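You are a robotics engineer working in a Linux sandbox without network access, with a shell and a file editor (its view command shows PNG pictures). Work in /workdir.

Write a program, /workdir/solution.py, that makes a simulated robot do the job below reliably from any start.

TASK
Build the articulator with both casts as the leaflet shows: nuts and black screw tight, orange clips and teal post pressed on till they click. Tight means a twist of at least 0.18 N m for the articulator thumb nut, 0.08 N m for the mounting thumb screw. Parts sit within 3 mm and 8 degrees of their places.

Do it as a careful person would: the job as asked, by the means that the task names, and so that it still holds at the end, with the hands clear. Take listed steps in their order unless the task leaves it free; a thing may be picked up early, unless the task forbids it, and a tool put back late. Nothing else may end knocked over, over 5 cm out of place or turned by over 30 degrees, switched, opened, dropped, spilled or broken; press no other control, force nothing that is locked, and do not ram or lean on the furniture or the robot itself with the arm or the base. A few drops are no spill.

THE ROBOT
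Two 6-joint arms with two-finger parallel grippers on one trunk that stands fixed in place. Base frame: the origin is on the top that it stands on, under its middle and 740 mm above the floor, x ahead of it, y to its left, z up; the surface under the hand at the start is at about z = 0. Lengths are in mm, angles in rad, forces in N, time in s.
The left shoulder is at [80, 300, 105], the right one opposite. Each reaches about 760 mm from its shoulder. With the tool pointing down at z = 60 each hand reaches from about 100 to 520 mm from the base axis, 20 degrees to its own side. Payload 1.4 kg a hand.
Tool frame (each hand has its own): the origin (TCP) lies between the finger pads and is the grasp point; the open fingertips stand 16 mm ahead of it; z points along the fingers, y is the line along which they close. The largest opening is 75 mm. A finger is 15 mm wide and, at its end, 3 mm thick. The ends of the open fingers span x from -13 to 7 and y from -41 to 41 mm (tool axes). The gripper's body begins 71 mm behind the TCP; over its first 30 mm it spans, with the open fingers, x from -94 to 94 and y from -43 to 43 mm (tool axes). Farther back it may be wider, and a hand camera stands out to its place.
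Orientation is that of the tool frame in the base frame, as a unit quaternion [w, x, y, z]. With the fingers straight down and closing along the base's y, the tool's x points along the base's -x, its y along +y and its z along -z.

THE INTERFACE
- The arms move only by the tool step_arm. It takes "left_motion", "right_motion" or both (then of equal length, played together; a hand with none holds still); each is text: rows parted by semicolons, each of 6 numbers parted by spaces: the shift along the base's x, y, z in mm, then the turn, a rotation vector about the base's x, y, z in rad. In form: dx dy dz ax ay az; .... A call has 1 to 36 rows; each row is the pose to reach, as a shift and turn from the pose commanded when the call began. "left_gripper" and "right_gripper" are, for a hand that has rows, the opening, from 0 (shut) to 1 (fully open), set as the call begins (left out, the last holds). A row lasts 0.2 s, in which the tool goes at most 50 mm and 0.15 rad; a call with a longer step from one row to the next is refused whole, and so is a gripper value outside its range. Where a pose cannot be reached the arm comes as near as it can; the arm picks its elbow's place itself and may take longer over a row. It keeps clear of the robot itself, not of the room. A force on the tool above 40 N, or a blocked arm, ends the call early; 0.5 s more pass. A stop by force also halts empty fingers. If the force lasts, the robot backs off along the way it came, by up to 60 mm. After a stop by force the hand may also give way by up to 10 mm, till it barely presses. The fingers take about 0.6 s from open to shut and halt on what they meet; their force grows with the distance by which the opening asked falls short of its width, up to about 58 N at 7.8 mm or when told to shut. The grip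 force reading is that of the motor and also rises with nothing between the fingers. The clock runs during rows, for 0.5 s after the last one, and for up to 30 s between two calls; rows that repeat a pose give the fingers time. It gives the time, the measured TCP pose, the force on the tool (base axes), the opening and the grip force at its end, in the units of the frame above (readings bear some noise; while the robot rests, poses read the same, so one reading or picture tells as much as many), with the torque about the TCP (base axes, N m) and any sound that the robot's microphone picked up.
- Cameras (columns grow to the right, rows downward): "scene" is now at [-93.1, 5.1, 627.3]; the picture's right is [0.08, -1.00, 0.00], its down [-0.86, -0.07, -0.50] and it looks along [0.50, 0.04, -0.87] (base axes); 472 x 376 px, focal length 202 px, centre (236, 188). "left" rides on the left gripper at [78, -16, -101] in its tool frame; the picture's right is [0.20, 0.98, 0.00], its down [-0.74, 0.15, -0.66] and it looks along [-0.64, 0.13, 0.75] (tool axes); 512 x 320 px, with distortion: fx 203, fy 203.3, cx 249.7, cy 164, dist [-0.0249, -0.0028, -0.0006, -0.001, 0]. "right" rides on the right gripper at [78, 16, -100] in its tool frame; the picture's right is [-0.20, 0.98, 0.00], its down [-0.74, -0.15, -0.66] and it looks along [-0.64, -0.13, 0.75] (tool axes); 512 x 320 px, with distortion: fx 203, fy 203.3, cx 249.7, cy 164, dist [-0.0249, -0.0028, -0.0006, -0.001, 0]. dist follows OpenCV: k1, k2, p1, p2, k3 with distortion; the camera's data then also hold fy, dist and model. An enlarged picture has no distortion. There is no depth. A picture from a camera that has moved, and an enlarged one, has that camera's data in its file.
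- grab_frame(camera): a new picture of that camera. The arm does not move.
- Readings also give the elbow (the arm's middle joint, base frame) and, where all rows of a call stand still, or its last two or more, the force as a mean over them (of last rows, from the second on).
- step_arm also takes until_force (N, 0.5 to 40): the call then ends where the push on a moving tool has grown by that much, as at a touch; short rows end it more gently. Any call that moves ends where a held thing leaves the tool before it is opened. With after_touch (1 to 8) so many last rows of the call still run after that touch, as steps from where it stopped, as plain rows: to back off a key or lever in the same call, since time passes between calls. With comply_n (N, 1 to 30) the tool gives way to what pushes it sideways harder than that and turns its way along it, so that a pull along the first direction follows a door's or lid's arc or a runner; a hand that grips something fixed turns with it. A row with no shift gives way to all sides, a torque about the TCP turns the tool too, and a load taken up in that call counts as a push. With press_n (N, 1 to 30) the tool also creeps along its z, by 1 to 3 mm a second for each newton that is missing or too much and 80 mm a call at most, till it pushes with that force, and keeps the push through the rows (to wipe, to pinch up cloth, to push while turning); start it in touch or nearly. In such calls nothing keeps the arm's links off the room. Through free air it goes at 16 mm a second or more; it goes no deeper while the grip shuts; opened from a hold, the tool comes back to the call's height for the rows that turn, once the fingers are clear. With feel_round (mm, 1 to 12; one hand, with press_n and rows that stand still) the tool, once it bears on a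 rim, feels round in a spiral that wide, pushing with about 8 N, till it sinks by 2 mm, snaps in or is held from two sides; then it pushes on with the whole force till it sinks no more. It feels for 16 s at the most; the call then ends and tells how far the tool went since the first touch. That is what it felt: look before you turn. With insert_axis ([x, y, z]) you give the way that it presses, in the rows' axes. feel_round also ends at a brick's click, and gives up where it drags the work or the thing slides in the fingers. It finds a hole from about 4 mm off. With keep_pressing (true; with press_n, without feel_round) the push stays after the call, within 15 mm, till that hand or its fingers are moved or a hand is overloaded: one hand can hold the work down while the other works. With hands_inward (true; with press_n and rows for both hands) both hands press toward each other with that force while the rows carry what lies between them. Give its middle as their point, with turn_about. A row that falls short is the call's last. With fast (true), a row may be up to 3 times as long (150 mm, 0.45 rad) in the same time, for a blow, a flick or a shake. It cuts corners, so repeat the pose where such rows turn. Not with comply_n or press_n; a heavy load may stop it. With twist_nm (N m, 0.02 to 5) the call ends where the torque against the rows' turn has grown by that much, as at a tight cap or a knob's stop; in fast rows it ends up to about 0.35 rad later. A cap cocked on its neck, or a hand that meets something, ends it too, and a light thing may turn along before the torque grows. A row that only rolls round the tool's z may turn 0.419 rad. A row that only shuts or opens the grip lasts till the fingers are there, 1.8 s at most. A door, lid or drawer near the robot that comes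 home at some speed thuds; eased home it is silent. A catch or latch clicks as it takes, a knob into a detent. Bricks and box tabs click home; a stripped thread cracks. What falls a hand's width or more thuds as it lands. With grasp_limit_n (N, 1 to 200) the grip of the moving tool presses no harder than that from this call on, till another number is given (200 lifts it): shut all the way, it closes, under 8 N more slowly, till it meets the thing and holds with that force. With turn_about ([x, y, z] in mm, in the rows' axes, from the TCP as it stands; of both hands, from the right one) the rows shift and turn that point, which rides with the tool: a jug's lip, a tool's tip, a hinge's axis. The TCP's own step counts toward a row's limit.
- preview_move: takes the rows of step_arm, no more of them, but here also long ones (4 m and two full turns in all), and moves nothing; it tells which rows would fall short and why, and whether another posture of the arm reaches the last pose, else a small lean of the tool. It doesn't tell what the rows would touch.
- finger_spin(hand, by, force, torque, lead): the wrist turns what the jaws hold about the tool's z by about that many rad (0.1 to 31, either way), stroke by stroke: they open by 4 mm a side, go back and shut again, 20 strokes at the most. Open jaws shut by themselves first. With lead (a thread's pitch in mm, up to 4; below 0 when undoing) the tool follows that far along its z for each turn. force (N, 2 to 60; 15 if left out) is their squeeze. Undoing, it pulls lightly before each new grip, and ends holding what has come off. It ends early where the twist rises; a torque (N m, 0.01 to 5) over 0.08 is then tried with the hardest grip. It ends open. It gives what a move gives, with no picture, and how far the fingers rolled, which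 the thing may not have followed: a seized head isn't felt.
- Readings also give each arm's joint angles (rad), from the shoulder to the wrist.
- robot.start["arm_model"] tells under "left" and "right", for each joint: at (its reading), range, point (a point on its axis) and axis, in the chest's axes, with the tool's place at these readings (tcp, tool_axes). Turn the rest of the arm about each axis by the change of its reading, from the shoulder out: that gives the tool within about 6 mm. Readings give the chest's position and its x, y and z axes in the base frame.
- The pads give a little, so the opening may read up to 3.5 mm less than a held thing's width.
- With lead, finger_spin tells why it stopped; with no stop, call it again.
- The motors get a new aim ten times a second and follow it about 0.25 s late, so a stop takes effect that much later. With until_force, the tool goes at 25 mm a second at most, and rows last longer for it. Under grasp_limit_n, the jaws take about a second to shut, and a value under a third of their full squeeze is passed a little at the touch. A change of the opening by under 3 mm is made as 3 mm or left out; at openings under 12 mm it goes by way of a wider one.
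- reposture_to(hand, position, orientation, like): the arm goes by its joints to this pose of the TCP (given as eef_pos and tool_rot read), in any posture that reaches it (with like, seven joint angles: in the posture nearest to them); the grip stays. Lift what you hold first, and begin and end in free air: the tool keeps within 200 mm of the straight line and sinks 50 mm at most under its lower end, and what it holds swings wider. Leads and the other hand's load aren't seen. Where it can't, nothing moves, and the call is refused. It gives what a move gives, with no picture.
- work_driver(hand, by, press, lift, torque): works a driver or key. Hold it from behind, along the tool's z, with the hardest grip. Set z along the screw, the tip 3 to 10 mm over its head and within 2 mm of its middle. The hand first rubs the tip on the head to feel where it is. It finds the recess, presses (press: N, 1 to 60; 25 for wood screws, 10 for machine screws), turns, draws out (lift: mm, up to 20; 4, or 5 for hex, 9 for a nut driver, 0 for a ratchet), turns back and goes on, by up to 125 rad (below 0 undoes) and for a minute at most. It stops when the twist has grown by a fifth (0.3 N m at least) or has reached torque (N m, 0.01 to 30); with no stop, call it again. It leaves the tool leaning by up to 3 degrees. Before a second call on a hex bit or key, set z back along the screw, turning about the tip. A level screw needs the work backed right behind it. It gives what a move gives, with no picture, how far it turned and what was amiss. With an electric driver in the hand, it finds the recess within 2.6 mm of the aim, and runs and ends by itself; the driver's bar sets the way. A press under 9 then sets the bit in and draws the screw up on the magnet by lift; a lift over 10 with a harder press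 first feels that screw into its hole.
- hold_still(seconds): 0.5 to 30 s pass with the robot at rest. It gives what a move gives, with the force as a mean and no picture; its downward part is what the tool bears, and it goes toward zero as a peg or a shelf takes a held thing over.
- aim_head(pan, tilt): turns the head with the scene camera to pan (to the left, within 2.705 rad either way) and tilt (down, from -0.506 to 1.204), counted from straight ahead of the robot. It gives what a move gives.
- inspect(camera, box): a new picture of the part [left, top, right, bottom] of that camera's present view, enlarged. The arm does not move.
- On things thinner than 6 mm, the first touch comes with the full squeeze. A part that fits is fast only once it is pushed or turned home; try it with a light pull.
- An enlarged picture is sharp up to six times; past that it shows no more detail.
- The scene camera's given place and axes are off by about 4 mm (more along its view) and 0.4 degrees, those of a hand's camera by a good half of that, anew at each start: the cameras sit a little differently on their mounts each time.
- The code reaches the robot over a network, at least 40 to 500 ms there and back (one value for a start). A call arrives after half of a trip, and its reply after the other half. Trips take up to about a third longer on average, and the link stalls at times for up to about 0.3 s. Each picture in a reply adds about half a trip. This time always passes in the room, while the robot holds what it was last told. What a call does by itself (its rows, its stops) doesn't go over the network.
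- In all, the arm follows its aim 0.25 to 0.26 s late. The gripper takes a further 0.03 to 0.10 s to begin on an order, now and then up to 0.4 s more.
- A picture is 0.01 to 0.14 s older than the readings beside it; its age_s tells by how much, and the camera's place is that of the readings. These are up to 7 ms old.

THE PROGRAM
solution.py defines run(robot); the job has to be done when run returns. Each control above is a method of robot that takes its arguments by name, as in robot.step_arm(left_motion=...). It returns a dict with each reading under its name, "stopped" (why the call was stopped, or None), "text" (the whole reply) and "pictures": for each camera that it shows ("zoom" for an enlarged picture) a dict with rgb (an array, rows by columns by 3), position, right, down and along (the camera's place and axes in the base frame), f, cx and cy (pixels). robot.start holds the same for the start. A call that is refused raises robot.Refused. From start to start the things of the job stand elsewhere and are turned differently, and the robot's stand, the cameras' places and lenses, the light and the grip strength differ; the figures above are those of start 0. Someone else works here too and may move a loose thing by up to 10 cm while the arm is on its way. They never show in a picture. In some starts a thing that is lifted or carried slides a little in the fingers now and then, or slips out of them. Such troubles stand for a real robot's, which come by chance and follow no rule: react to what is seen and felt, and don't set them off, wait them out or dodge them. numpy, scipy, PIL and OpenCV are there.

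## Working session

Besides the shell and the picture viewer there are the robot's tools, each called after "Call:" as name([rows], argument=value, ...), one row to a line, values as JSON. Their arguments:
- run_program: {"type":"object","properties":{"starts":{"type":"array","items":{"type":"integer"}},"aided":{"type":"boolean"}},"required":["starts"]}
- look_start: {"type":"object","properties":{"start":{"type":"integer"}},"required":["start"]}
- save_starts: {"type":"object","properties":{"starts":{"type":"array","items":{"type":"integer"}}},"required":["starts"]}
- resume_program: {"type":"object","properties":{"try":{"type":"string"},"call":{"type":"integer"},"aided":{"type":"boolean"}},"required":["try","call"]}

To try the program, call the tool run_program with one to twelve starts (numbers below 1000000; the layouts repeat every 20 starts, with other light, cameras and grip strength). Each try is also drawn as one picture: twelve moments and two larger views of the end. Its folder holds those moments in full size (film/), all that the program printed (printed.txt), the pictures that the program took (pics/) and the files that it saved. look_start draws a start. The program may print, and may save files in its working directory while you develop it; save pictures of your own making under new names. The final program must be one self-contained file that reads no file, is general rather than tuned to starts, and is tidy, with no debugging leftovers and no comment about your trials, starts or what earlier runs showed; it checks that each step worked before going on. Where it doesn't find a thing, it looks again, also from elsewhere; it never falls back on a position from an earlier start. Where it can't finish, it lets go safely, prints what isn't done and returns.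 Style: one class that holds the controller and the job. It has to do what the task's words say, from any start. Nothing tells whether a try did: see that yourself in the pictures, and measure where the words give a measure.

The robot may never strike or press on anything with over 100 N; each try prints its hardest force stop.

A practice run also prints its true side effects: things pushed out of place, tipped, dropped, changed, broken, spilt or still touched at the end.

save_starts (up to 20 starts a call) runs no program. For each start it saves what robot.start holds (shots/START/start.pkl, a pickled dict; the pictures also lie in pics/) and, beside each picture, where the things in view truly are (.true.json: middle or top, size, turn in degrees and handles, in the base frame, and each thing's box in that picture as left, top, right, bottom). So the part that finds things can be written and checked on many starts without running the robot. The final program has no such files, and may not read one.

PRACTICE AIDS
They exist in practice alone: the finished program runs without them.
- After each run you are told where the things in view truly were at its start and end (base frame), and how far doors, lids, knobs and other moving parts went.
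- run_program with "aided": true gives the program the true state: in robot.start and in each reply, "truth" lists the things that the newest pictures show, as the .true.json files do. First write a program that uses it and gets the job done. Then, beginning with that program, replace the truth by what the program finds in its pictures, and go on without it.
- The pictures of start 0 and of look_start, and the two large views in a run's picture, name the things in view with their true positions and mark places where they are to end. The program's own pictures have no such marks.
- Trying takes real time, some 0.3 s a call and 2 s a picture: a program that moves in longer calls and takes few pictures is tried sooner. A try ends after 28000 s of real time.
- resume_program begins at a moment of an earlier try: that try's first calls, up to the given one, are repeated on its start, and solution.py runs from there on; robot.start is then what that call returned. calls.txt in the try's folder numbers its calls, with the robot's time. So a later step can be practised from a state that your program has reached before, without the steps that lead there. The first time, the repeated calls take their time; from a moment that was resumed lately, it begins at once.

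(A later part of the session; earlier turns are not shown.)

```bash
cd /workdir && cat src/kit.py
```

```text
# ---------------------------------------------------------------------------------------------- the kit

def kind(name, *solids, **facts):
    """A kind of part. Its frame is at its foot; x points to the articulator's back when it is built in.

    symmetry  how many turns about z look alike; 0 for a round part
    rest      height of its foot over the mat where it lies ready
    rough     how far its true outline may lie from the model's
    colour    middle and spread of its tint, relative to the mat's
    grips     (direction in degrees, x, y, width) of each way to take it; direction None means any
    tips      height of the fingertips over its foot when it is held
    squeeze   grip force in N
    tilt      the best tilt of the hand, in degrees
    entry     how far over its seat it first meets what guides it
    span      distance from its axis of the features that must meet
    fastening how it is made fast, and with how many N or N m
    """
    usual = dict(symmetry=1, rest=0.0, rough=0.1, squeeze=30, tilt=15, span=0.0, fastening=None)
    return Record(name=name, shape=shape(*solids), **{**usual, **facts})


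BOTH = (1, -1)
CAST = mirrored((25, 20), (20, 27), (8, 29.5), (-19, 22), (-29, 0))
TEETH = mirrored((17, 26), (0, 24), (-14, 17), (-23, 5))
KEY = mirrored((9.5, 12), (-9.5, 4.7))
CAST_GRIPS = [(0, 8, 0, 59), (180, 8, 0, 59), (90, -2, 0, 54), (-90, -2, 0, 54),
              (60, -1, -8, 58), (-120, -1, -8, 58), (-60, -1, 8, 58), (120, -1, 8, 58)]
GREY = ((0.15, -0.11, 0.25), (0.08, 0.07, 0.48))
WHITE = ((0.19, -0.17, 0.45), (0.08, 0.07, 0.42))

MAT = kind("mat", prism(rounded(box(239.9, 959.6), 3), -5, 0, 0, 2.1), symmetry=2, rough=0.5)
BASE = kind(
    "base", prism(rounded(mirrored((95.8, 77.8), (51.7, 77.8), (-81.8, 23.9)), 7.7), 0, 13.9, 2.5, 0.8),
    *(peg((74, 60 * s), 4, 13.9, 103.8, 105, 2.8) for s in BOTH),
    *(peg((0, 18 * s), 3.05, 13.9, 16.2, 21, 1.5) for s in BOTH), peg((-62, 0), 4.1, 13.9, 14.4, 21, 2.5),
    colour=((0.13, -0.1, -0.4), (0.07, 0.07, 0.28)), rough=0.15)
HOLDER = kind("holder", prism(box(75.6, 31.3), 0, 21.4), symmetry=2, rough=0.4,
              colour=((0.05, -0.05, -0.8), (0.09, 0.09, 0.48)))
SLEEVE = kind(
    "sleeve", prism(circle(9.56), 0, 62, 0.67, 0.67), mark(circle(4.43), 62),
    symmetry=0, colour=GREY, grips=[(None, 0, 0, 19)], tips=36, entry=91)
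BRIDGE = kind(
    "bridge", prism(rounded(box(150, 24), 5.7), 0, 12, 0.55, 0.55),
    *(mark(circle(4.47, (60 * s, 0)), 12) for s in BOTH),
    *(loft([(box(8.1, 6.1, (20 * s, 7.5 * t)), 12), (box(8.1, 6.1, (20 * s, 7.5 * t)), 33),
            (box(5.7, 2.2, (20 * s, 8.3 * t)), 36)], joined=0) for s in BOTH for t in BOTH),
    symmetry=2, colour=GREY, grips=[(d, x, 0, 24) for d in (0, 180) for x in (0, 10, -10)],
    tips=1.5, squeeze=45, entry=29, span=60)
NUT = kind(
    "thumb nut", prism(circle(13.8), 5.1, 15, 0.1, 1.1), prism(circle(9.2), 0, 5.1, 0.3, joined=1),
    mark(circle(4.3), 15), symmetry=0, rough=0.2, colour=((0.31, -0.64, -0.2), (0.13, 0.22, 0.45)),
    grips=[(None, 0, 0, 27.6)], tips=3, entry=17, fastening=("spin", 0.26))
LOWER_PLATE = kind(
    "lower plate", prism(circle(27.95, corners=60), 0, 10, 0.1, 1),
    *(mark(circle(3.32, (0, 18 * s)), 10) for s in BOTH), prism(KEY, 10, 15, 0, 1.3, seen=False),
    mark(inset(KEY, 1.3), 15), colour=((-0.32, 0.33, -0.1), (0.16, 0.14, 0.35)),
    grips=[(None, 0, 0, 56)], tips=1.5, entry=7, span=18)
TABLE = kind(
    "pin table", prism(circle(16), 0, 13.5, 0.9, 0.8),
    symmetry=0, rough=0.2, colour=WHITE, grips=[(None, 0, 0, 32)], tips=2, entry=7)
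LOWER_CAST = kind(
    "lower cast", prism(CAST, 0, 16.1, 0.9, 0.8), prism(TEETH, 16.1, 28, seen=False),
    colour=((0.25, -0.52, 0.15), (0.09, 0.14, 0.42)), grips=CAST_GRIPS, tips=3, entry=5, span=12)
WAX = kind(
    "wax bite", prism(rounded(mirrored((16.8, 28.5), (-3, 27.2), (-17.6, 19.9), (-25.3, 8.1)), 4.3), 0, 9, 0.7),
    rough=0.25, colour=((0.88, 0.38, 0), (0.35, 0.22, 0.5)), tips=1.5, squeeze=6, entry=5, span=20,
    grips=[(0, 8, 0, 56), (180, 8, 0, 56), (90, -4, 0, 42), (-90, -4, 0, 42)])
UPPER_CAST = kind(
    "upper cast", prism(CAST, 12.3, 28.2, 0.4, 0.7), prism(TEETH, 0, 12.3, seen=False),
    prism(KEY, 28.2, 33, 0, 1.3, seen=False), colour=WHITE, grips=CAST_GRIPS, tips=13, entry=5, span=20)
UPPER_PLATE = kind(
    "upper plate", prism(circle(27.97, corners=60), 0, 12.4, 0.15, 1.5), mark(circle(6.3), 12.4),
    mark(mirrored((-13, 6.2), (-25.4, 0)), 12.4), colour=((-0.55, -0.53, -0.17), (0.27, 0.17, 0.35)),
    grips=[(None, 0, 0, 56)], tips=2, entry=5, span=12)
ARM = kind(
    "upper arm", prism(rounded(box(155, 30.5, (1.5, 0)), 3.9), 0, 8, 0.45, 0.45),
    prism(circle(3.35, corners=20), -30.1, 30.1, 0.5, 0.5, frame=twist([74.6, 0, 4, 90 * DEG, 0, 0])),
    peg((40, 0), 3.5, 8, 13.5, 15.7, 2.2), mark(circle(4.8), 8), mark(circle(5.3, (-62, 0)), 8),
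    rest=7, rough=0.15, colour=GREY, grips=[(0, 4, 0, 30.5), (180, 4, 0, 30.5)], tips=1, squeeze=50, entry=20, span=74)
CLIP = kind(
    "clip", prism(rounded(box(27.9, 15.05), 2.9), 0, 13.1, 0.75, 0.75),
    symmetry=2, colour=((0.62, -0.8, -0.1), (0.17, 0.32, 0.48)), grips=[(0, 0, 0, 15), (180, 0, 0, 15)],
    tips=2.5, squeeze=200, tilt=10, entry=10, span=10, fastening=("press", 32))
POST = kind(
    "post", prism(circle(7.44), 0, 28, 0.35, 2.1),
    symmetry=0, colour=((-0.72, -0.13, -0.35), (0.32, 0.13, 0.45)), grips=[(None, 0, 0, 15)],
    tips=10, squeeze=200, tilt=10, entry=8, fastening=("press", 32))
PIN = kind(
    "incisal pin", prism(circle(7.45), 77.9, 96, 1.7, 1.7), prism(circle(3.5, corners=20), 0, 77.9, 1, joined=1),
    symmetry=0, colour=((1.05, -0.28, -0.35), (0.32, 0.22, 0.45)), grips=[(None, 0, 0, 15)], tips=77, entry=73)
SCREW = kind(
    "thumb screw", prism(circle(13.2), 14.4, 26, 0.9, 0.9), prism(circle(3, corners=20), 0, 14.4, 1, joined=1),
    symmetry=0, rest=10.5, rough=0.2, colour=((0.17, -0.15, -0.8), (0.08, 0.07, 0.42)),
    grips=[(None, 0, 0, 26.4)], tips=16, entry=14.4, fastening=("spin", 0.13))

# The leaflet's order: each part with its place on the base as x, y, z and a turn in degrees.
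LEAFLET = [
    (SLEEVE, 74, -60, 14, 0), (SLEEVE, 74, 60, 14, 0), (BRIDGE, 74, 0, 76, 90),
    (NUT, 74, 60, 88, 0), (NUT, 74, -60, 88, 0), (LOWER_PLATE, 0, 0, 14, 0), (TABLE, -62, 0, 14, 0),
    (LOWER_CAST, 0, 0, 24, 0), (WAX, 0, 0, 48, 0), (UPPER_CAST, 0, 0, 53, 0), (UPPER_PLATE, 0, 0, 81, 0),
    (ARM, 0, 0, 93, 0), (CLIP, 74, -20, 102, 0), (CLIP, 74, 20, 102, 0),
    (POST, 40, 0, 101, 0), (PIN, -62, 0, 27, 0), (SCREW, 0, 0, 86.6, 0)]
```

```bash
cd /workdir && cat src/see.py
```

```text
# ---------------------------------------------------------------------------------------------- the robot

JOINTS = [0, 1, 3, 4, 5, 6]                                    # the real ones among the seven that are read
LINK_WEIGHTS = 9.81e-3 * np.array([0, 1.47, 0.98, 0.47, 0.4, 0.7])     # N m for each mm of lever
SAG = DEG * np.array([0, 0.055, 0.12, 0.5, 1.0, 0])           # bending behind the encoders, for each N m
PLAY = DEG * np.array([0.12, 0.07, 0.07, 0.12, 0.12, 0.12])   # what a joint's reading is off by, anew each move
STICKING = np.array([7, 11, 10, 12, 10, 8]) / 1000            # a joint's way back that undoes its friction
LINKS = [link_shape(60, 50), link_shape(264, 42), link_shape(252, 38), link_shape(110, 45)]
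WIDEST = 75.0
MAT_TOP = 8.0


def arm_links(points):
    """Column, upper arm, forearm and wrist as shapes with their poses, from the points of the joints."""
    ends = [(points[0] - [0, 0, 30], points[0]), points[1:3], points[2:4], points[[3, 5]]]
    turns = [cross(np.array([0, 0, 1.0]), unit(b - a)) for a, b in ends]
    return [(link, pose(a, turn(unit(axis) * np.arctan2(norm(axis), unit(b - a)[2]))))
            for link, (a, b), axis in zip(LINKS, ends, turns)]


class Builder:
    """The controller and the job."""

    def __init__(self, robot):
        self.robot = robot
        self.random = np.random.default_rng(0)
        self.state, self.spread = np.zeros(0), np.zeros((0, 0))
        self.hands = [self.new_hand(side) for side in ("left", "right")]
        self.head = self.new_frame("scene", None, np.eye(4), [4, 4, 8], [0.4] * 3)
        self.mat, self.base, self.holder = (self.new_thing(k, k.name) for k in (MAT, BASE, HOLDER))
        self.parts = [self.new_thing(step[0], f"{step[0].name} ({n + 1})") for n, step in enumerate(LEAFLET)]
        self.things = [self.mat, self.base, self.holder] + self.parts
        self.mat_colours = {}
        self.done = 0
        self.read(robot.start)

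    # ------------------------------------------------------------------ what is known, and how well

    def new_slot(self, deviations, values=0.0):
        first = len(self.state)
        self.state = np.r_[self.state, values + np.zeros(6)]
        self.spread = np.pad(self.spread, (0, 6))
        self.spread[first:, first:] = np.diag(np.square(deviations))
        return slice(first, first + 6)

    def new_frame(self, name, parent, anchor, shift=(0, 0, 0), degrees=(0, 0, 0)):
        slot = self.new_slot(np.r_[shift, DEG * np.array(degrees)])
        return Record(name=name, parent=parent, anchor=anchor, slot=slot)

    def new_thing(self, its_kind, name):
        thing = self.new_frame(name, None, None)
        thing.kind, thing.known = its_kind, False
        return thing

    def new_hand(self, side):
        start = self.robot.start
        model = start["arm_model"][side]
        points = np.array(model["point"])[JOINTS]
        u, _, vt = np.linalg.svd(np.transpose(model["tool_axes"]))
        low, high = np.array(model["range"])[JOINTS].T
        hand = Record(
            name=side, zero=np.array(model["at"])[JOINTS], low=low + 0.04, high=high - 0.04,
            points=points - points[0], axes=unit(np.array(model["axis"])[JOINTS]),
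            tool=pose(model["tcp"] - points[0], u @ vt), held=None, body=None, lag=np.zeros(6),
            foot=self.new_frame("foot", None, pose(points[0] + start["chest position"]), [5] * 3, [1.2] * 3),
            offset=self.new_slot([3 * DEG] * 6), sag=self.new_slot(0.5 * SAG, SAG), play=self.new_slot(PLAY))
        hand.joints = hand.aim = np.array(start[side + "_joint angles"])[JOINTS]
        read_pose = hand.foot.anchor @ self.kinematics(hand, hand.joints)[0]
        mount = inverse(read_pose) @ camera_pose(start["pictures"][side])
        hand.camera = self.new_frame(side, hand, mount, [2.5] * 3, [0.4] * 3)
        return hand

    def forget(self, slot, deviations):
        self.state[slot] = self.spread[slot] = self.spread[:, slot] = 0
        self.spread[slot, slot] = np.diag(np.square(deviations))

    def loosen(self, frame, shift, degrees, axes=np.eye(4)):
        """Allows for a frame having moved by about so much, along and about axes given in the frame."""
        carry = adjoint(axes) * np.r_[shift, DEG * np.array(degrees)]
        self.spread[frame.slot, frame.slot] += carry @ carry.T

    def assume(self, thing, where, shift, degrees):
        thing.parent, thing.anchor, thing.known = None, where, True
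        self.forget(thing.slot, np.r_[shift, DEG * np.array(degrees)])

    def attach(self, thing, parent):
        """From now on the thing rides with the parent (None: with nothing), where it is now."""
        (where, its_rates), (parent_pose, parent_rates) = self.locate(thing), self.locate(parent)
        change = np.eye(len(self.state))
        change[thing.slot] = adjoint(inverse(where)) @ (its_rates - parent_rates)
        self.spread = change @ self.spread @ change.T
        self.state[thing.slot] = 0
        thing.parent, thing.anchor = parent, inverse(parent_pose) @ where

    def expect(self, thing, relative, shift, degrees):
        """Takes in that a thing lies at about this pose in its parent's frame."""
        miss = inverse(thing.anchor @ twist(self.state[thing.slot])) @ relative
        noise = np.diag(np.square(np.r_[shift, DEG * np.array(degrees)]))
        gain = self.spread[:, thing.slot] @ np.linalg.inv(self.spread[thing.slot, thing.slot] + noise)
        self.state += gain @ np.r_[miss[:3, 3], rotvec(miss)]
        self.spread -= gain @ self.spread[thing.slot]

    @staticmethod
    def kinematics(hand, joints):
        """The tool's pose and the joints' points and axes for a perfect arm, in its foot's frame."""
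        frame, points, axes = np.eye(4), [], []
        for point, axis, angle in zip(hand.points, hand.axes, joints - hand.zero):
            points.append(apply(frame, point))
            axes.append(frame[:3, :3] @ axis)
            rotation = turn(axis * angle)
            frame = frame @ pose(point - rotation @ point, rotation)
        return frame @ hand.tool, np.array(points), np.array(axes)

    def posture(self, hand, joints):
        """The true arm at these readings: tool pose, joint points, joint screws and gravity's torques."""
        tool, points, axes = self.kinematics(hand, joints)
        centres = np.vstack([points[0], (points[1:4] + points[2:5]) / 2, points[5], apply(tool, [-44, 0, -85])])
        levers = np.array([LINK_WEIGHTS[j:] @ (centres[j:] - points[j]) for j in range(6)])
        torques = (cross(levers, np.array([0, 0, -1.0])) * axes).sum(1)
        bent = joints + self.state[hand.offset] + self.state[hand.sag] * torques
        tool, points, axes = self.kinematics(hand, bent)
        foot = hand.foot.anchor @ twist(self.state[hand.foot.slot])
        points, axes = apply(foot, points), axes @ foot[:3, :3].T
        return foot @ tool, points, np.c_[cross(points, axes), axes].T, torques

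    def joints(self, hand):
        return hand.joints + self.state[hand.play]

    def locate(self, frame):
        """The pose of a frame or a hand's tool, and the twist (base axes) that each state entry gives it."""
        if frame is None:
            return np.eye(4), np.zeros((6, len(self.state)))
        if frame in self.hands:
            where, _, screws, torques = self.posture(frame, self.joints(frame))
            rates = self.locate(frame.foot)[1]
            rates[:, frame.offset] = rates[:, frame.play] = screws
            rates[:, frame.sag] = screws * torques
            return where, rates
        where, rates = self.locate(frame.parent)
        where = where @ frame.anchor @ twist(self.state[frame.slot])
        rates[:, frame.slot] += adjoint(where)
        return where, rates

    def where(self, frame):
        return self.locate(frame)[0]

    def relative(self, frame, to):
        """As locate, but in another frame's axes."""
        (where, rates), (other, other_rates) = self.locate(frame), self.locate(to)
        return inverse(other) @ where, adjoint(inverse(other)) @ (rates - other_rates)

    def read(self, reply):
        for hand in self.hands:
            joints = np.array(reply[hand.name + "_joint angles"])[JOINTS]
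            if (joints != hand.joints).any():
                self.forget(hand.play, PLAY)
                self.spread[hand.offset, hand.offset] += np.diag(np.abs(joints - hand.joints)) * (0.04 * DEG) ** 2
            hand.joints, hand.force = joints, np.array(reply[hand.name + "_wrist_force"])
            hand.width = reply[hand.name + "_gripper_width"]
            hand.body = gripper_shape(max(hand.width, 0.5), hand.camera.anchor, seen=True)

    def call(self, control, **arguments):
        reply = getattr(self.robot, control)(**arguments)
        if "left_joint angles" in reply:
            self.read(reply)
        return reply

    # ------------------------------------------------------------------ fitting the models to a picture

    def shown(self):
        return [t for t in self.things if t.known and (t.parent is not self.base or self.base.known)]

    def bodies(self, view, without=()):
        """All that may hide something in this view, as shapes with their poses in the camera's frame."""
        found = [(t.kind.shape, self.where(t)) for t in self.shown() if t is not self.mat and t not in without]
        for hand in self.hands:
            found += [(hand.body, self.where(hand))] + arm_links(self.posture(hand, self.joints(hand))[1])
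        back = inverse(self.where(view.camera))
        return [(body, back @ where) for body, where in found]

    def outlines(self, view, things, spacing=4, fingers=False):
        """The visible outline of each thing, and if asked of the empty fingers before a hand's camera."""
        wanted = [(t, t.kind.shape, t.kind.rough) for t in things]
        hand = view.camera.parent
        if fingers and hand and not hand.held and hand.width > 25:
            wanted.append((hand, hand.body, 0.25))
        found = []
        for frame, body, rough in wanted:
            where, rates = self.relative(frame, view.camera)
            points, normals = outline(view, body, where, spacing)
            found.append(Record(frame=frame, points=points, normals=normals, rates=rates, rough=rough))
        visible = ~hidden(np.vstack([line.points for line in found]), self.bodies(view))
        for line in found:
            keep, visible = np.split(visible, [len(line.points)])
            line.points, line.normals = line.points[keep], line.normals[keep]
        return [line for line in found if len(line.points) > 3]

    def snap(self, view, things, rates, tries=600):
        """Searches the twists that the state's doubt allows for the one that puts the things' outlines best
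        on edges, and moves the state there. Rates tells what twist the state gives them. Returns the score."""
        lines = self.outlines(view, things)
        if not lines:
            return 0.0
        every = 1 + sum(len(line.points) for line in lines) // 220
        points = np.vstack([line.points for line in lines])[::every]
        normals = np.vstack([line.normals for line in lines])[::every]
        values, vectors = np.linalg.eigh(rates @ self.spread @ rates.T)
        scale = np.sqrt(np.maximum(values, 1e-12))

        def pixels(draws):
            six = (draws * scale) @ vectors.T
            return project(view, points + six[:, None, :3] + cross(six[:, None, 3:], points))

        draws = self.random.normal(size=(tries, 6))
        draws[0] = 0
        extent = np.median(norm(pixels(draws[:50]) - project(view, points)))
        step = 0.4
        while True:
            blur = 4 if extent * step > 7 else 2 if extent * step > 2.5 else 1
            scores = edge_score(view, pixels(draws), normals, blur) - 0.001 * (draws ** 2).sum(1)
            best = np.argsort(-scores)[:tries // 30]
            if extent * step < 0.3:
                break
            draws = np.vstack([draws[best], np.repeat(draws[best], 29, 0)
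                               + step * self.random.normal(size=(29 * len(best), 6))])
            step *= 0.55
        self.state += self.spread @ rates.T @ vectors @ (draws[best[0]] / scale)
        return scores[best[0]]

    def measure(self, view, share, origin, only):
        """Each outline's offsets to the edges found near it, as linear equations in the state less origin.

        Three more unknowns for each outline take up what lighting and blur do to all its points alike."""
        lines = self.outlines(view, only or self.shown(), fingers=not only)
        for line in lines:
            points, pixels = line.points, project(view, line.points)
            slopes = np.stack([((project(view, points + 0.01 * axis) - pixels) * line.normals).sum(1)
                               for axis in np.eye(3)], 1) / 0.01
            rows = np.c_[slopes, cross(points, slopes)]
            line.noise = np.hypot(0.3, line.rough * norm(slopes))
            doubt = np.sqrt(np.abs(((rows @ (line.rates @ self.spread @ line.rates.T)) * rows).sum(1)))
            line.reach = 1.2 + 2.5 * line.noise + share * np.minimum(2.5 * doubt, 4 + view.focal[0] / 100)
            line.offsets, strength = find_edges(view, pixels, line.normals, line.reach)
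            line.valid = strength > 9
            line.target = line.offsets + rows @ (line.rates @ (self.state - origin))
            line.rows = np.c_[rows, line.noise[:, None] * np.c_[np.full(len(rows), 0.5), 0.35 * line.normals]]
            line.misses = line.offsets
        return lines

    def fit(self, view, origin, only=None):
        """One Kalman step from the state origin, begun at the present state. Returns, for each thing with
        enough of it in view, the share of its outline that lies on edges."""
        size = len(self.state)
        for share in (1, 0.5, 0.2, 0):
            lines = self.measure(view, share, origin, only)
            for _ in range(4):
                information, pull, solved = np.zeros((size, size)), np.zeros(size), []
                for line in lines:
                    weights = line.valid / line.noise ** 2 / (1 + len(line.noise) / 60)
                    weights = weights / (1 + (line.misses / (0.35 * line.reach)) ** 2) ** 2
                    normal = (line.rows.T * weights) @ np.c_[line.rows, line.target]
                    extra = np.linalg.solve(normal[6:, 6:9] + np.eye(3), normal[6:])
                    reduced = normal[:6] - normal[:6, 6:9] @ extra
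                    information += line.rates.T @ reduced[:, :6] @ line.rates
                    pull += line.rates.T @ reduced[:, 9]
                    solved.append(extra)
                posterior = np.linalg.solve(np.eye(size) + self.spread @ information, self.spread)
                self.state = origin + posterior @ pull
                for line, extra in zip(lines, solved):
                    six = line.rates @ (self.state - origin)
                    line.misses = line.target - line.rows @ np.r_[six, extra[:, 9] - extra[:, :6] @ six]
        self.spread = (posterior + posterior.T) / 2
        return {line.frame.name: np.mean(line.valid & (np.abs(line.misses) < 2.2 * line.noise))
                for line in lines if len(line.points) >= 14}

    def take_in(self, view):
        """Corrects the state with a picture, unless it makes no sense. A held part is searched for in the
        fingers if it slid. Loose things that aren't where they were become unknown."""
        origin, prior = self.state.copy(), self.spread.copy()
        held = next((t for t in self.shown() if t.parent in self.hands), None)
        rates = self.relative(self.mat, view.camera)[1]
        unsure, slid = np.trace(rates[3:] @ prior @ rates[3:].T) > (0.8 * DEG) ** 2, False
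        while True:
            still = [t for t in self.shown() if t is not held]
            if unsure:
                self.snap(view, still, rates, 6000)
            if slid and held.known:
                self.snap(view, [held], self.relative(held, view.camera)[1], 1500)
            view.support = support = self.fit(view, origin)
            shares = [support[t.name] for t in still if t.name in support]
            if unsure and (len(shares) < 3 or np.median(shares) < 0.65):
                self.state, self.spread, view.support = origin, prior, {}
                return False
            missing = [t for t in self.shown() if t is not self.mat and t.parent is not self.base
                       and support.get(t.name, 1) < 0.45]
            if held and not slid:
                change = (self.state - origin)[held.slot]
                slid = held in missing or change @ np.linalg.pinv(prior[held.slot, held.slot]) @ change > 16
                if slid:
                    self.state, self.spread = origin.copy(), prior
                    self.loosen(held, (4, 0.5, 4), (2, 8, 2), inverse(held.anchor) @ up(8))
                    prior = self.spread.copy()
                    continue
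            missing = [t for t in missing if self.colour_share(view, t) < 0.7]
            if not missing:
                return True
            for thing in missing:
                thing.known = False
            self.state, self.spread = origin.copy(), prior.copy()

    # ------------------------------------------------------------------ finding things

    def mat_colour(self, view):
        """The mat's colour as this camera sees it."""
        spots = self.random.uniform(-1, 1, (4000, 3)) * [110, 470, 0]
        spots = apply(self.relative(self.mat, view.camera)[0], spots)
        pixels = project(view, spots)
        free = in_view(view, spots, pixels) & ~hidden(spots, self.bodies(view))
        if free.sum() > 100:
            colours = sample(view.rgb, pixels[free])
            ranked = colours[np.argsort(blueness(colours))]
            self.mat_colours[view.camera.name] = np.median(ranked[len(ranked) // 2:-len(ranked) // 5], 0)
        return self.mat_colours.get(view.camera.name, self.mat_colours.get("scene"))

    def own_colour(self, view, thing):
        middle, spread = thing.kind.colour
        colours = tints(cv2.GaussianBlur(view.rgb, (0, 0), 0.8), self.mat_colour(view))
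        return np.float32((np.abs(colours - middle) < spread).all(-1))

    def colour_share(self, view, thing):
        """How much of what should be seen of the thing has its colour."""
        solid = thing.kind.shape.solids[0]
        points = apply(self.relative(thing, view.camera)[0], 0.8 * solid.points + 0.2 * solid.points.mean(0))
        pixels = project(view, points)
        seen = in_view(view, points, pixels) & ~hidden(points, self.bodies(view, [thing]))
        return sample(self.own_colour(view, thing), pixels[seen]).mean() if seen.sum() > 5 else 1.0

    def colour_map(self, view, thing):
        """1 where the picture has the thing's colour, 0 where not, and in between where that can't be told."""
        result = self.own_colour(view, thing)
        stands_in = [self.holder] if thing.kind in (PIN, SCREW) else []
        for body, frame in self.bodies(view, stands_in):
            for solid in body.solids:
                points = apply(frame, solid.points)
                points = points[(points[:, 2] > 10) & (norm(points[:, :2]) < 1.75 * points[:, 2])]
                if len(points) > 2:
                    cv2.fillConvexPoly(result, cv2.convexHull(np.int32(np.round(project(view, points)))), 0.5)
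        result[[0, -1]] = result[:, [0, -1]] = 0.5
        return result

    def candidates(self, view, thing):
        """Poses on the mat in which the thing would cover pixels of its own colour, the best first."""
        its_kind, colours = thing.kind, self.colour_map(view, thing)
        solid = its_kind.shape.solids[0]
        centre = (solid.vertices.min(0) + solid.vertices.max(0)) / 2
        inner = self.random.permutation(solid.points - centre)[:60]
        inner *= np.resize([0.88, 0.88, 0.6], len(inner))[:, None]
        radius = norm(solid.vertices[:, :2] - centre[:2]).max()
        step = np.clip(radius / 8, 1.5, 4)
        to_camera = self.relative(self.mat, view.camera)[0]
        xs, ys = np.meshgrid(np.arange(-170, 170, step), np.arange(-530, 530, step))
        spots = np.c_[xs.ravel(), ys.ravel(), np.full(xs.size, its_kind.rest + centre[2])]
        seen = apply(to_camera, spots)
        pixels = project(view, seen)
        nearby = cv2.blur(np.float32(colours == 1), (1 + int(view.focal[0] / 40),) * 2)
        spots = spots[in_view(view, seen, pixels) & (sample(nearby, pixels) > 0.15)]
        period = 2 * np.pi / max(its_kind.symmetry, 1)
        found = [np.zeros((0, 5))]
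        for yaw in np.arange(0, period, step / radius) if its_kind.symmetry else [0.0]:
            offsets = apply(flat(0, 0, 0, yaw), inner)
            scores = sample(colours, project(view, apply(to_camera, spots[:, None] + offsets))).mean(1)
            found.append(np.c_[spots, np.full(len(spots), yaw), scores][scores > 0.68])
        found, chosen = np.vstack(found), []
        while len(found) and len(chosen) < 16:
            best = found[found[:, 4].argmax()]
            chosen.append(self.where(self.mat) @ flat(*best[:4]) @ pose(-centre))
            turned = np.abs((found[:, 3] - best[3] + period / 2) % period - period / 2)
            found = found[(norm(found[:, :2] - best[:2]) > 0.5 * radius) | (turned > 20 * DEG)]
        return [where for where in chosen if all(
            gap(its_kind.shape, where, t.kind.shape, self.where(t)) > -3 for t in self.shown()
            if t not in (self.mat, self.holder))]

    def seek(self, view, thing):
        """Looks for an unknown thing anywhere on the mat in this view."""
        state, spread, former = self.state.copy(), self.spread.copy(), thing.anchor
        turning, rated = (1 if thing.kind.symmetry else 0), []
        for where in self.candidates(view, thing):
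            for shift, degrees in ((3, 12), (1.5, 3)):
                self.assume(thing, where, (shift, shift, 0), (0, 0, degrees * turning))
                rates = adjoint(inverse(self.where(view.camera))) @ self.locate(thing)[1]
                score = self.snap(view, [thing], rates, 300)
                where = self.where(thing)
            rated.append((score, where))
        for _, where in sorted(rated, key=lambda pair: -pair[0])[:2]:
            self.state, self.spread = state.copy(), spread.copy()
            self.assume(thing, where, (2, 2, 0.05), (0.05, 0.05, 3 * turning))
            whole = len(outline(view, thing.kind.shape, self.relative(thing, view.camera)[0], 4)[0])
            in_sight = sum(len(line.points) for line in self.outlines(view, [thing]))
            if in_sight > 0.5 * whole and self.fit(view, self.state.copy(), [thing]).get(thing.name, 0) > 0.62:
                return True
        self.state, self.spread, thing.anchor, thing.known = state, spread, former, False
        return False

    def seek_all(self, view):
        """Looks for every unknown thing, the large ones first so that they can't be taken for small ones."""
        unknown = [t for t in self.things[1:] if not t.known and t.parent is None]
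        for thing in sorted(unknown, key=lambda t: -norm((t.kind.shape.high - t.kind.shape.low)[:2])):
            if thing.kind is not SCREW or self.holder.known:
                self.seek(view, thing)

    def find_mat(self, picture):
        """Finds the blue mat in a picture of the head's camera."""
        self.head.anchor = camera_pose(picture)
        view = make_view(picture, self.head)
        grid = np.dstack(np.meshgrid(np.arange(-320, 321, 4.0), np.arange(-720, 721, 4.0), [0.0]))
        best, level = 0.0, None
        for degrees in sorted(range(-30, 31, 2), key=abs):
            frame = flat(300, 0, MAT_TOP, degrees * DEG)
            blue = blueness(sample(view.rgb, project(view, apply(inverse(self.head.anchor) @ frame, grid))))
            level = np.percentile(blue, 91) if level is None else level
            cover = cv2.blur(np.float32(np.abs(blue - level) < 0.07), (60, 240), borderType=cv2.BORDER_CONSTANT)
            if cover.max() > best:
                best, where = cover.max(), frame @ pose(grid[cover > cover.max() - 0.002].mean(0))
        if best < 0.3:
            return False
        self.assume(self.mat, where, (4, 12, 0), (0, 0, 1))
        self.snap(view, [self.mat], self.relative(self.mat, self.head)[1], 1500)
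        self.mat.known = self.fit(view, self.state.copy()).get("mat", 0) > 0.55
        if self.mat.known:
            self.mat_colour(view)
        return self.mat.known
```

```bash
cd /workdir && cat src/act.py
```

```text
    # ------------------------------------------------------------------ looking

    def picture(self, camera):
        picture = self.call("grab_frame", camera=camera.name)["pictures"][camera.name]
        view = make_view(picture, camera)
        view.good = self.take_in(view)
        return view

    def enlarge(self, wide, points):
        """Takes in an enlarged picture of the part of a wide one that shows these points."""
        pixels = project(wide, apply(inverse(self.where(wide.camera)), points))
        pixels = np.clip(pixels, 0, wide.size)
        size = wide.size * np.clip(((np.ptp(pixels, axis=0) + 12) / wide.size).max(), 1 / 6, 0.7)
        corner = np.clip((pixels.min(0) + pixels.max(0) - size) / 2, 0, wide.size - size)
        reply = self.call("inspect", camera=wide.camera.name, box=[int(v) for v in np.r_[corner, corner + size]])
        view = make_view(reply["pictures"]["zoom"], wide.camera)
        view.good = self.take_in(view)
        return view

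    def look_at(self, hand, part, also=()):
        """A wide and a close look at a part, and at more points. Tells whether it is where it was thought."""
        views = [self.picture(hand.camera)]
        if part.known:
            views.append(self.enlarge(views[0], np.vstack([apply(self.where(part), part.kind.shape.points), *also])))
        return part.known and views[-1].support.get(part.name, 0) > 0.55

    def scan_from_head(self):
        wide = self.picture(self.head)
        for y in (120, -120, -360, 360):
            corners = np.c_[box(270, 320, (0, y)), np.full(4, 20)]
            self.seek_all(self.enlarge(wide, apply(self.where(self.mat), corners)))

    def lookout(self, hand, inward, radius=270):
        """A tool pose over the hand's side of the table, so many degrees toward the other side."""
        yaw = inward * DEG * (-1 if hand.name == "left" else 1)
        place = hand.foot.anchor[:2, 3] + radius * np.array([np.cos(yaw), np.sin(yaw)])
        return pose((*place, 160), pointing_down(yaw, 8 * DEG))

    def scan_from_hand(self, hand, directions):
        for inward in directions:
            self.travel(hand, self.lookout(hand, inward), WIDEST)
            wide = self.picture(hand.camera)
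            if not wide.good:
                continue
            self.seek_all(wide)
            if not all(t.known for t in self.things):
                below = np.c_[box(120, 200, (-60, 0)), np.zeros(4)]
                where = self.where(hand)
                self.seek_all(self.enlarge(wide, apply(flat(*where[:2, 3], 20, heading(where) + np.pi), below)))

    def survey(self):
        """Finds everything, and learns each arm's errors from a few postures."""
        for tilt in (1.05, 1.2, 0.85):
            self.call("aim_head", pan=0.0, tilt=tilt)
            if self.find_mat(self.call("grab_frame", camera="scene")["pictures"]["scene"]):
                break
        else:
            raise RuntimeError("the mat isn't in sight")
        self.scan_from_head()
        for hand in self.hands:
            self.scan_from_hand(hand, (5, 45, -45))

    def search(self, thing):
        """Looks for a thing from everywhere until it is found."""
        for directions in ((0, -45), (50, 20, -20, -70)):
            for hand in self.hands:
                if not thing.known:
                    self.park(self.other(hand))
                    self.scan_from_hand(hand, directions)
            if not thing.known:
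                self.scan_from_head()
        if not thing.known:
            raise RuntimeError(f"the {thing.name} isn't to be found")

    # ------------------------------------------------------------------ moving an arm

    def other(self, hand):
        return self.hands[hand is self.hands[0]]

    def solve(self, hand, goal, joints=None):
        """Readings at which the true tool comes nearest to a pose, and by how much it misses it."""
        if joints is None:
            away = goal[:3, 3] - hand.foot.anchor[:3, 3]
            joints = np.array([-np.arctan2(away[1], away[0]), 0.4, 1.4, 1.0, 1.57, 0.0])
        for _ in range(40):
            where, _, screws, _ = self.posture(hand, joints)
            miss = np.r_[goal[:3, 3] - where[:3, 3], 60 * rotvec(goal @ inverse(where))]
            slopes = np.vstack([screws[:3] + cross(screws[3:].T, where[:3, 3]).T, 60 * screws[3:]])
            wish = slopes.T @ miss
            slopes *= ~((joints <= hand.low) & (wish < 0) | (joints >= hand.high) & (wish > 0))
            step = np.linalg.solve(slopes.T @ slopes + np.eye(6), slopes.T @ miss)
            joints = np.clip(joints + step / max(1, np.abs(step).max() / 0.4), hand.low, hand.high)
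            if np.abs(step).max() < 1e-4:
                break
        return joints, norm(miss)

    def drive(self, hand, postures, opening=None, rest=2, **options):
        """Takes the arm through postures, one a row. Tells whether nothing stopped it on the way."""
        aims = [joints + hand.lag for joints in postures + postures[-1:] * rest]
        if opening is not None:
            options[hand.name + "_gripper"] = float(np.clip(opening / WIDEST, 0, 1))
        while aims:
            origin, rows = self.kinematics(hand, hand.aim)[0], []
            for aim in aims[:36]:
                where = self.kinematics(hand, aim)[0]
                rows.append(np.r_[where[:3, 3] - origin[:3, 3], rotvec(where @ inverse(origin))])
                if norm(rows[-1][3:]) > 2.6:
                    break
            text = "; ".join(" ".join(f"{value:.5f}" for value in row) for row in rows)
            reply = self.call("step_arm", **{hand.name + "_motion": text}, **options)
            self.forget(hand.play, PLAY)
            if reply["stopped"] or any("out of reach" in key for key in reply):
                hand.aim = hand.joints + hand.lag
                return False
            hand.aim, aims = aims[len(rows) - 1], aims[len(rows):]
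        return True

    def aimed(self, hand):
        """The posture that the arm is told to have, whatever holds it back."""
        return hand.aim - hand.lag

    def rest_free(self, hand):
        """Notes how far the arm trails its command while it touches nothing."""
        hand.lag = hand.aim - self.joints(hand)

    def relax(self, hand):
        self.drive(hand, [self.joints(hand)])

    def line(self, hand, joints, goal, step):
        """Postures that take the tool straight from where these joints have it to a pose."""
        start = self.posture(hand, joints)[0]
        shift, rotation = goal[:3, 3] - start[:3, 3], rotvec(goal @ inverse(start))
        count, postures = 1 + int(max(norm(shift) / step, norm(rotation) / 0.1)), []
        for share in np.arange(1, count + 1) / count:
            where = pose(start[:3, 3] + share * shift, turn(share * rotation) @ start[:3, :3])
            joints = self.solve(hand, where, joints)[0]
            postures.append(joints)
        return postures

    def glide(self, hand, goal, step=8, **options):
        return self.drive(hand, self.line(hand, self.aimed(hand), goal, step), **options)

    def run_up(self, hand, joints):
        """Postures that reach one with every joint turning as it will when the tool goes on down, so that
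        friction leaves the same offset each time."""
        lower = self.solve(hand, up(-20) @ self.posture(hand, joints)[0], joints)[0]
        back = np.where(lower > joints - 3e-4, STICKING, -STICKING)
        return [np.clip(joints - share * back, hand.low, hand.high) for share in (1, 1, 1, 0.6, 0.3, 0.1, 0)]

    def gaps(self, hand, where, body, ignore=()):
        """Distances from the gripper with its tool at a pose, and from what it holds, to each thing."""
        moving = [(body, where)]
        if hand.held:
            moving.append((hand.held.kind.shape, where @ self.relative(hand.held, hand)[0]))
        return np.array([min(gap(*mover, t.kind.shape, self.where(t)) for mover in moving)
                         for t in self.things if t.anchor is not None and t is not hand.held and t not in ignore])

    def travel(self, hand, goal, opening=None):
        """Goes up, over everything in the way and down to a pose."""
        first, last = self.aimed(hand), self.solve(hand, goal)[0]
        start, axis = self.posture(hand, first)[0], hand.foot.anchor[:2, 3]
        nearest = min(200, norm(start[:2, 3] - axis), norm(goal[:2, 3] - axis))
        body = gripper_shape(max(hand.width, opening or 0), hand.camera.anchor, False)
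        count = 2 + int(max(norm(goal[:3, 3] - start[:3, 3]) / 25, np.abs(last - first).max() / 0.1))
        stations, joints, height = [], first, 0.0
        for share in np.linspace(0, 1, count):
            where = self.posture(hand, first + share * (last - first))[0]
            where[:3, 3] = start[:3, 3] + share * (goal[:3, 3] - start[:3, 3])
            where[:2, 3] = axis + unit(where[:2, 3] - axis) * max(nearest, norm(where[:2, 3] - axis))
            for height in np.arange(max(where[2, 3], height - 24), 300, 6):
                where[2, 3] = height
                joints = self.solve(hand, where, joints)[0]
                if self.gaps(hand, self.posture(hand, joints)[0], body).min() > 16:
                    break
            stations.append(where)
        heights = np.array([where[2, 3] for where in stations])
        heights = np.minimum(np.maximum.accumulate(heights), np.maximum.accumulate(heights[::-1])[::-1])
        padded = np.pad(heights, 1, "edge")
        for where, height in zip(stations, np.maximum.reduce([padded[:-2], heights, padded[2:]])):
            where[2, 3] = height
        postures = self.line(hand, first, stations[0], 12)
        arrived = self.drive(hand, postures, rest=1) if stations[0][2, 3] > start[2, 3] + 3 else True
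        postures = [self.aimed(hand)]
        for where in stations[1:]:
            postures += self.line(hand, postures[-1], where, 35)
        postures += postures[-1:] * 2
        postures += self.line(hand, postures[-1], goal, 10)[:-1] + self.run_up(hand, last)
        if not (arrived and self.drive(hand, postures, opening)):
            raise RuntimeError(f"the {hand.name} arm was stopped on its way")
        self.rest_free(hand)

    def park(self, hand):
        goal = self.lookout(hand, -15, 250)
        if norm((self.where(hand) - goal)[:3, 3]) > 30:
            self.travel(hand, goal)

    # ------------------------------------------------------------------ choosing a grip

    def awkwardness(self, hand, where, opening, rise, part):
        """The cost of working with the tool at a pose, and up to rise above it; infinite if that can't be."""
        joints, miss = self.solve(hand, where)
        if miss > 0.3:
            return np.inf
        higher, miss = self.solve(hand, up(rise) @ where, joints)
        if miss > 0.3:
            return np.inf
        body = gripper_shape(opening, hand.camera.anchor, False)
        over_mat = apply(inverse(self.where(self.mat)) @ where, body.points)
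        to_leaflets = (125 + over_mat[:, 2] / 3 - over_mat[:, 0]).min()
        as_read, points, _ = self.kinematics(hand, joints)
        to_itself = min(gap(body, as_read, *link) - kept for link, kept in zip(arm_links(points), (15, 2)))
        held, hand.held = hand.held, None
        gaps = np.r_[self.gaps(hand, where, body, (part, self.mat)), to_leaflets, to_itself + 5]
        hand.held = held
        if gaps.min() < 0.5 or to_itself < 0:
            return np.inf
        slack = np.minimum(np.minimum(joints, higher) - hand.low, hand.high - np.maximum(joints, higher))
        stretch = norm(where[:2, 3] - hand.foot.anchor[:2, 3])
        return ((np.maximum(12 - gaps, 0) ** 2).sum() / 20 + 150 * (np.maximum(0.25 - slack, 0) ** 2).sum()
                + 0.3 * joints[5] ** 2 + (stretch / 350) ** 2)

    @staticmethod
    def likenesses(its_kind):
        count = its_kind.symmetry or 24
        return [flat(0, 0, 0, 2 * np.pi * k / count) for k in range(count)]

    def choose_grip(self, part, seat):
        """The hand, the tool's pose in the part's frame and the part's width for bringing it to its seat."""
        its_kind, lies, best = part.kind, self.where(part), (np.inf,)
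        for hand in self.hands:
            for tilt in sorted((0, 5, 10, 15, 20, 25, 30, 35, 42), key=lambda t: abs(t - its_kind.tilt)):
                extra, at_seat = ((tilt - its_kind.tilt) / 10) ** 2, {}
                for direction, x, y, width in its_kind.grips if extra < best[0] else ():
                    for degrees in range(0, 360, 15) if direction is None else [direction]:
                        rotation = pointing_down(degrees * DEG, tilt * DEG)
                        tip = np.array([x, y, its_kind.tips + 6 * np.sin(tilt * DEG)])
                        grip = pose(tip - rotation @ [-1, 0, 16], rotation)
                        cost = extra + self.awkwardness(hand, lies @ grip, min(width + 18, WIDEST), 35, part)
                        if cost >= best[0]:
                            continue
                        key = (degrees, x) if its_kind.symmetry else None
                        if key not in at_seat:
                            at_seat[key] = min(
                                self.awkwardness(hand, seat @ like @ grip, width + 10, its_kind.entry + 8, part)
                                for like in self.likenesses(its_kind))
                        if cost + at_seat[key] < best[0]:
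                            best = cost + at_seat[key], hand, grip, width
        if len(best) == 1:
            raise RuntimeError(f"no hand can bring the {part.name} to its place")
        return best[1:]

    # ------------------------------------------------------------------ taking and placing

    def pick(self, part, place):
        """Takes a part so that it can be brought to its place on the base. Returns the hand."""
        for _ in range(6):
            if not part.known:
                self.search(part)
            hand, grip, width = self.choose_grip(part, self.where(self.base) @ place)
            self.park(self.other(hand))
            above = part.kind.shape.high[2] - part.kind.tips + 18
            self.travel(hand, up(above) @ self.where(part) @ grip, min(width + 18, WIDEST))
            if all(self.near(hand, part, grip, height) for height in (2, 0)) and self.grasp(hand, part, width):
                return hand
            self.travel(hand, up(60) @ self.where(hand))
            part.known = False
            self.seek(self.picture(hand.camera), part)
        raise RuntimeError(f"the {part.name} couldn't be taken")

    def near(self, hand, part, grip, height):
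        """Looks at a part again, and if it is still there brings the open fingers to height over the grip."""
        self.loosen(part, (0.4, 0.4, 0), (0, 0, 0.5))
        if not self.look_at(hand, part):
            return False
        self.rest_free(hand)
        return self.glide(hand, up(height) @ self.where(part) @ grip, 6)

    def grasp(self, hand, part, width):
        self.drive(hand, [self.aimed(hand)], 0, rest=8, grasp_limit_n=part.kind.squeeze)
        if abs(hand.width - width + 1) < 4.5:
            hand.held = part
            self.loosen(part, (1, 1, 0.25), (0.7, 0.7, 2))
            if self.look_at(hand, part):
                self.attach(part, hand)
                return True
        self.let_go(hand, width)
        return False

    def let_go(self, hand, width):
        if hand.held and hand.held.parent is hand:
            self.attach(hand.held, None)
        hand.held = None
        self.drive(hand, [self.aimed(hand)], min(width + 10, WIDEST), rest=4)

    def misfit(self, part, seat):
        """How far a part's mating features lie beside those of its seat, and how high it is over it."""
        miss = inverse(seat) @ self.where(part)
        return norm(miss[:2, 3]) + part.kind.span * abs(heading(miss)) + 10 * lean(miss), miss[2, 3]

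    def carrying(self, hand, part, seat):
        """The tool's pose that puts the held part at a seat."""
        return seat @ inverse(self.relative(part, hand)[0])

    def line_up(self, hand, part, place):
        """Brings the held part just over its place, looking and correcting in turn."""
        hover = part.kind.entry + 4
        for attempt in range(8):
            self.loosen(self.base, (0.15, 0.15, 0), (0, 0, 0.1))
            self.loosen(part, (0.3, 0.1, 0.3), (0.2, 0.6, 0.2), inverse(part.anchor) @ up(8))
            guide = apply(self.where(self.base) @ place @ up(part.kind.entry - 12), np.c_[box(30, 30), np.zeros(4)])
            if not self.look_at(hand, part, [guide]):
                return False
            self.rest_free(hand)
            seat = self.where(self.base) @ place
            beside, height = self.misfit(part, seat)
            if beside < 0.4 + 0.08 * attempt and abs(height - hover) < 3:
                return True
            goal = self.carrying(hand, part, up(hover) @ seat)
            self.drive(hand, self.run_up(hand, self.solve(hand, goal, self.joints(hand))[0]))
        return True

    def lower(self, hand, part, place):
        """Lowers the lined-up part onto its place. Tells whether it went all the way."""
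        goal = self.carrying(hand, part, self.where(self.base) @ place)
        for height in ([part.kind.entry - 9] if part.kind.entry > 14 else []) + [-3]:
            self.glide(hand, up(height) @ goal, 2 if height > part.kind.entry - 20 else 4)
            if (self.where(hand) - goal)[2, 3] > max(height, 0) + 2:
                return False
        return True

    def build_in(self, part, place):
        hand = self.pick(part, place)
        width, seat = hand.width, self.where(self.base) @ place
        place = place @ min(self.likenesses(part.kind), key=lambda like: self.awkwardness(
            hand, self.carrying(hand, part, seat @ like), width + 10, part.kind.entry + 8, part))
        self.travel(hand, self.carrying(hand, part, up(part.kind.entry + 6) @ self.where(self.base) @ place))
        for _ in range(3):
            if not self.line_up(hand, part, place):
                raise RuntimeError("lost")
            if self.lower(hand, part, place):
                break
            self.look_at(hand, part)
            self.glide(hand, self.carrying(hand, part, up(part.kind.entry + 4) @ self.where(self.base) @ place))
        else:
            raise RuntimeError("stuck")
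        self.look_at(hand, part)
        self.relax(hand)
        self.let_go(hand, width)
        self.attach(part, self.base)
        self.loosen(part, (0.5, 0.5, 1), (1, 1, 1))
        self.look_at(hand, part)
        self.expect(part, place, (0.4, 0.4, 1), (0.3, 0.3, 2))

    def work(self):
        if not self.mat.known:
            self.survey()
        for its_kind, x, y, z, degrees in LEAFLET[self.done:]:
            self.step(self.parts[self.done], flat(x, y, z, degrees * DEG))
            self.done += 1

    def step(self, part, place):
        self.build_in(part, place)
```

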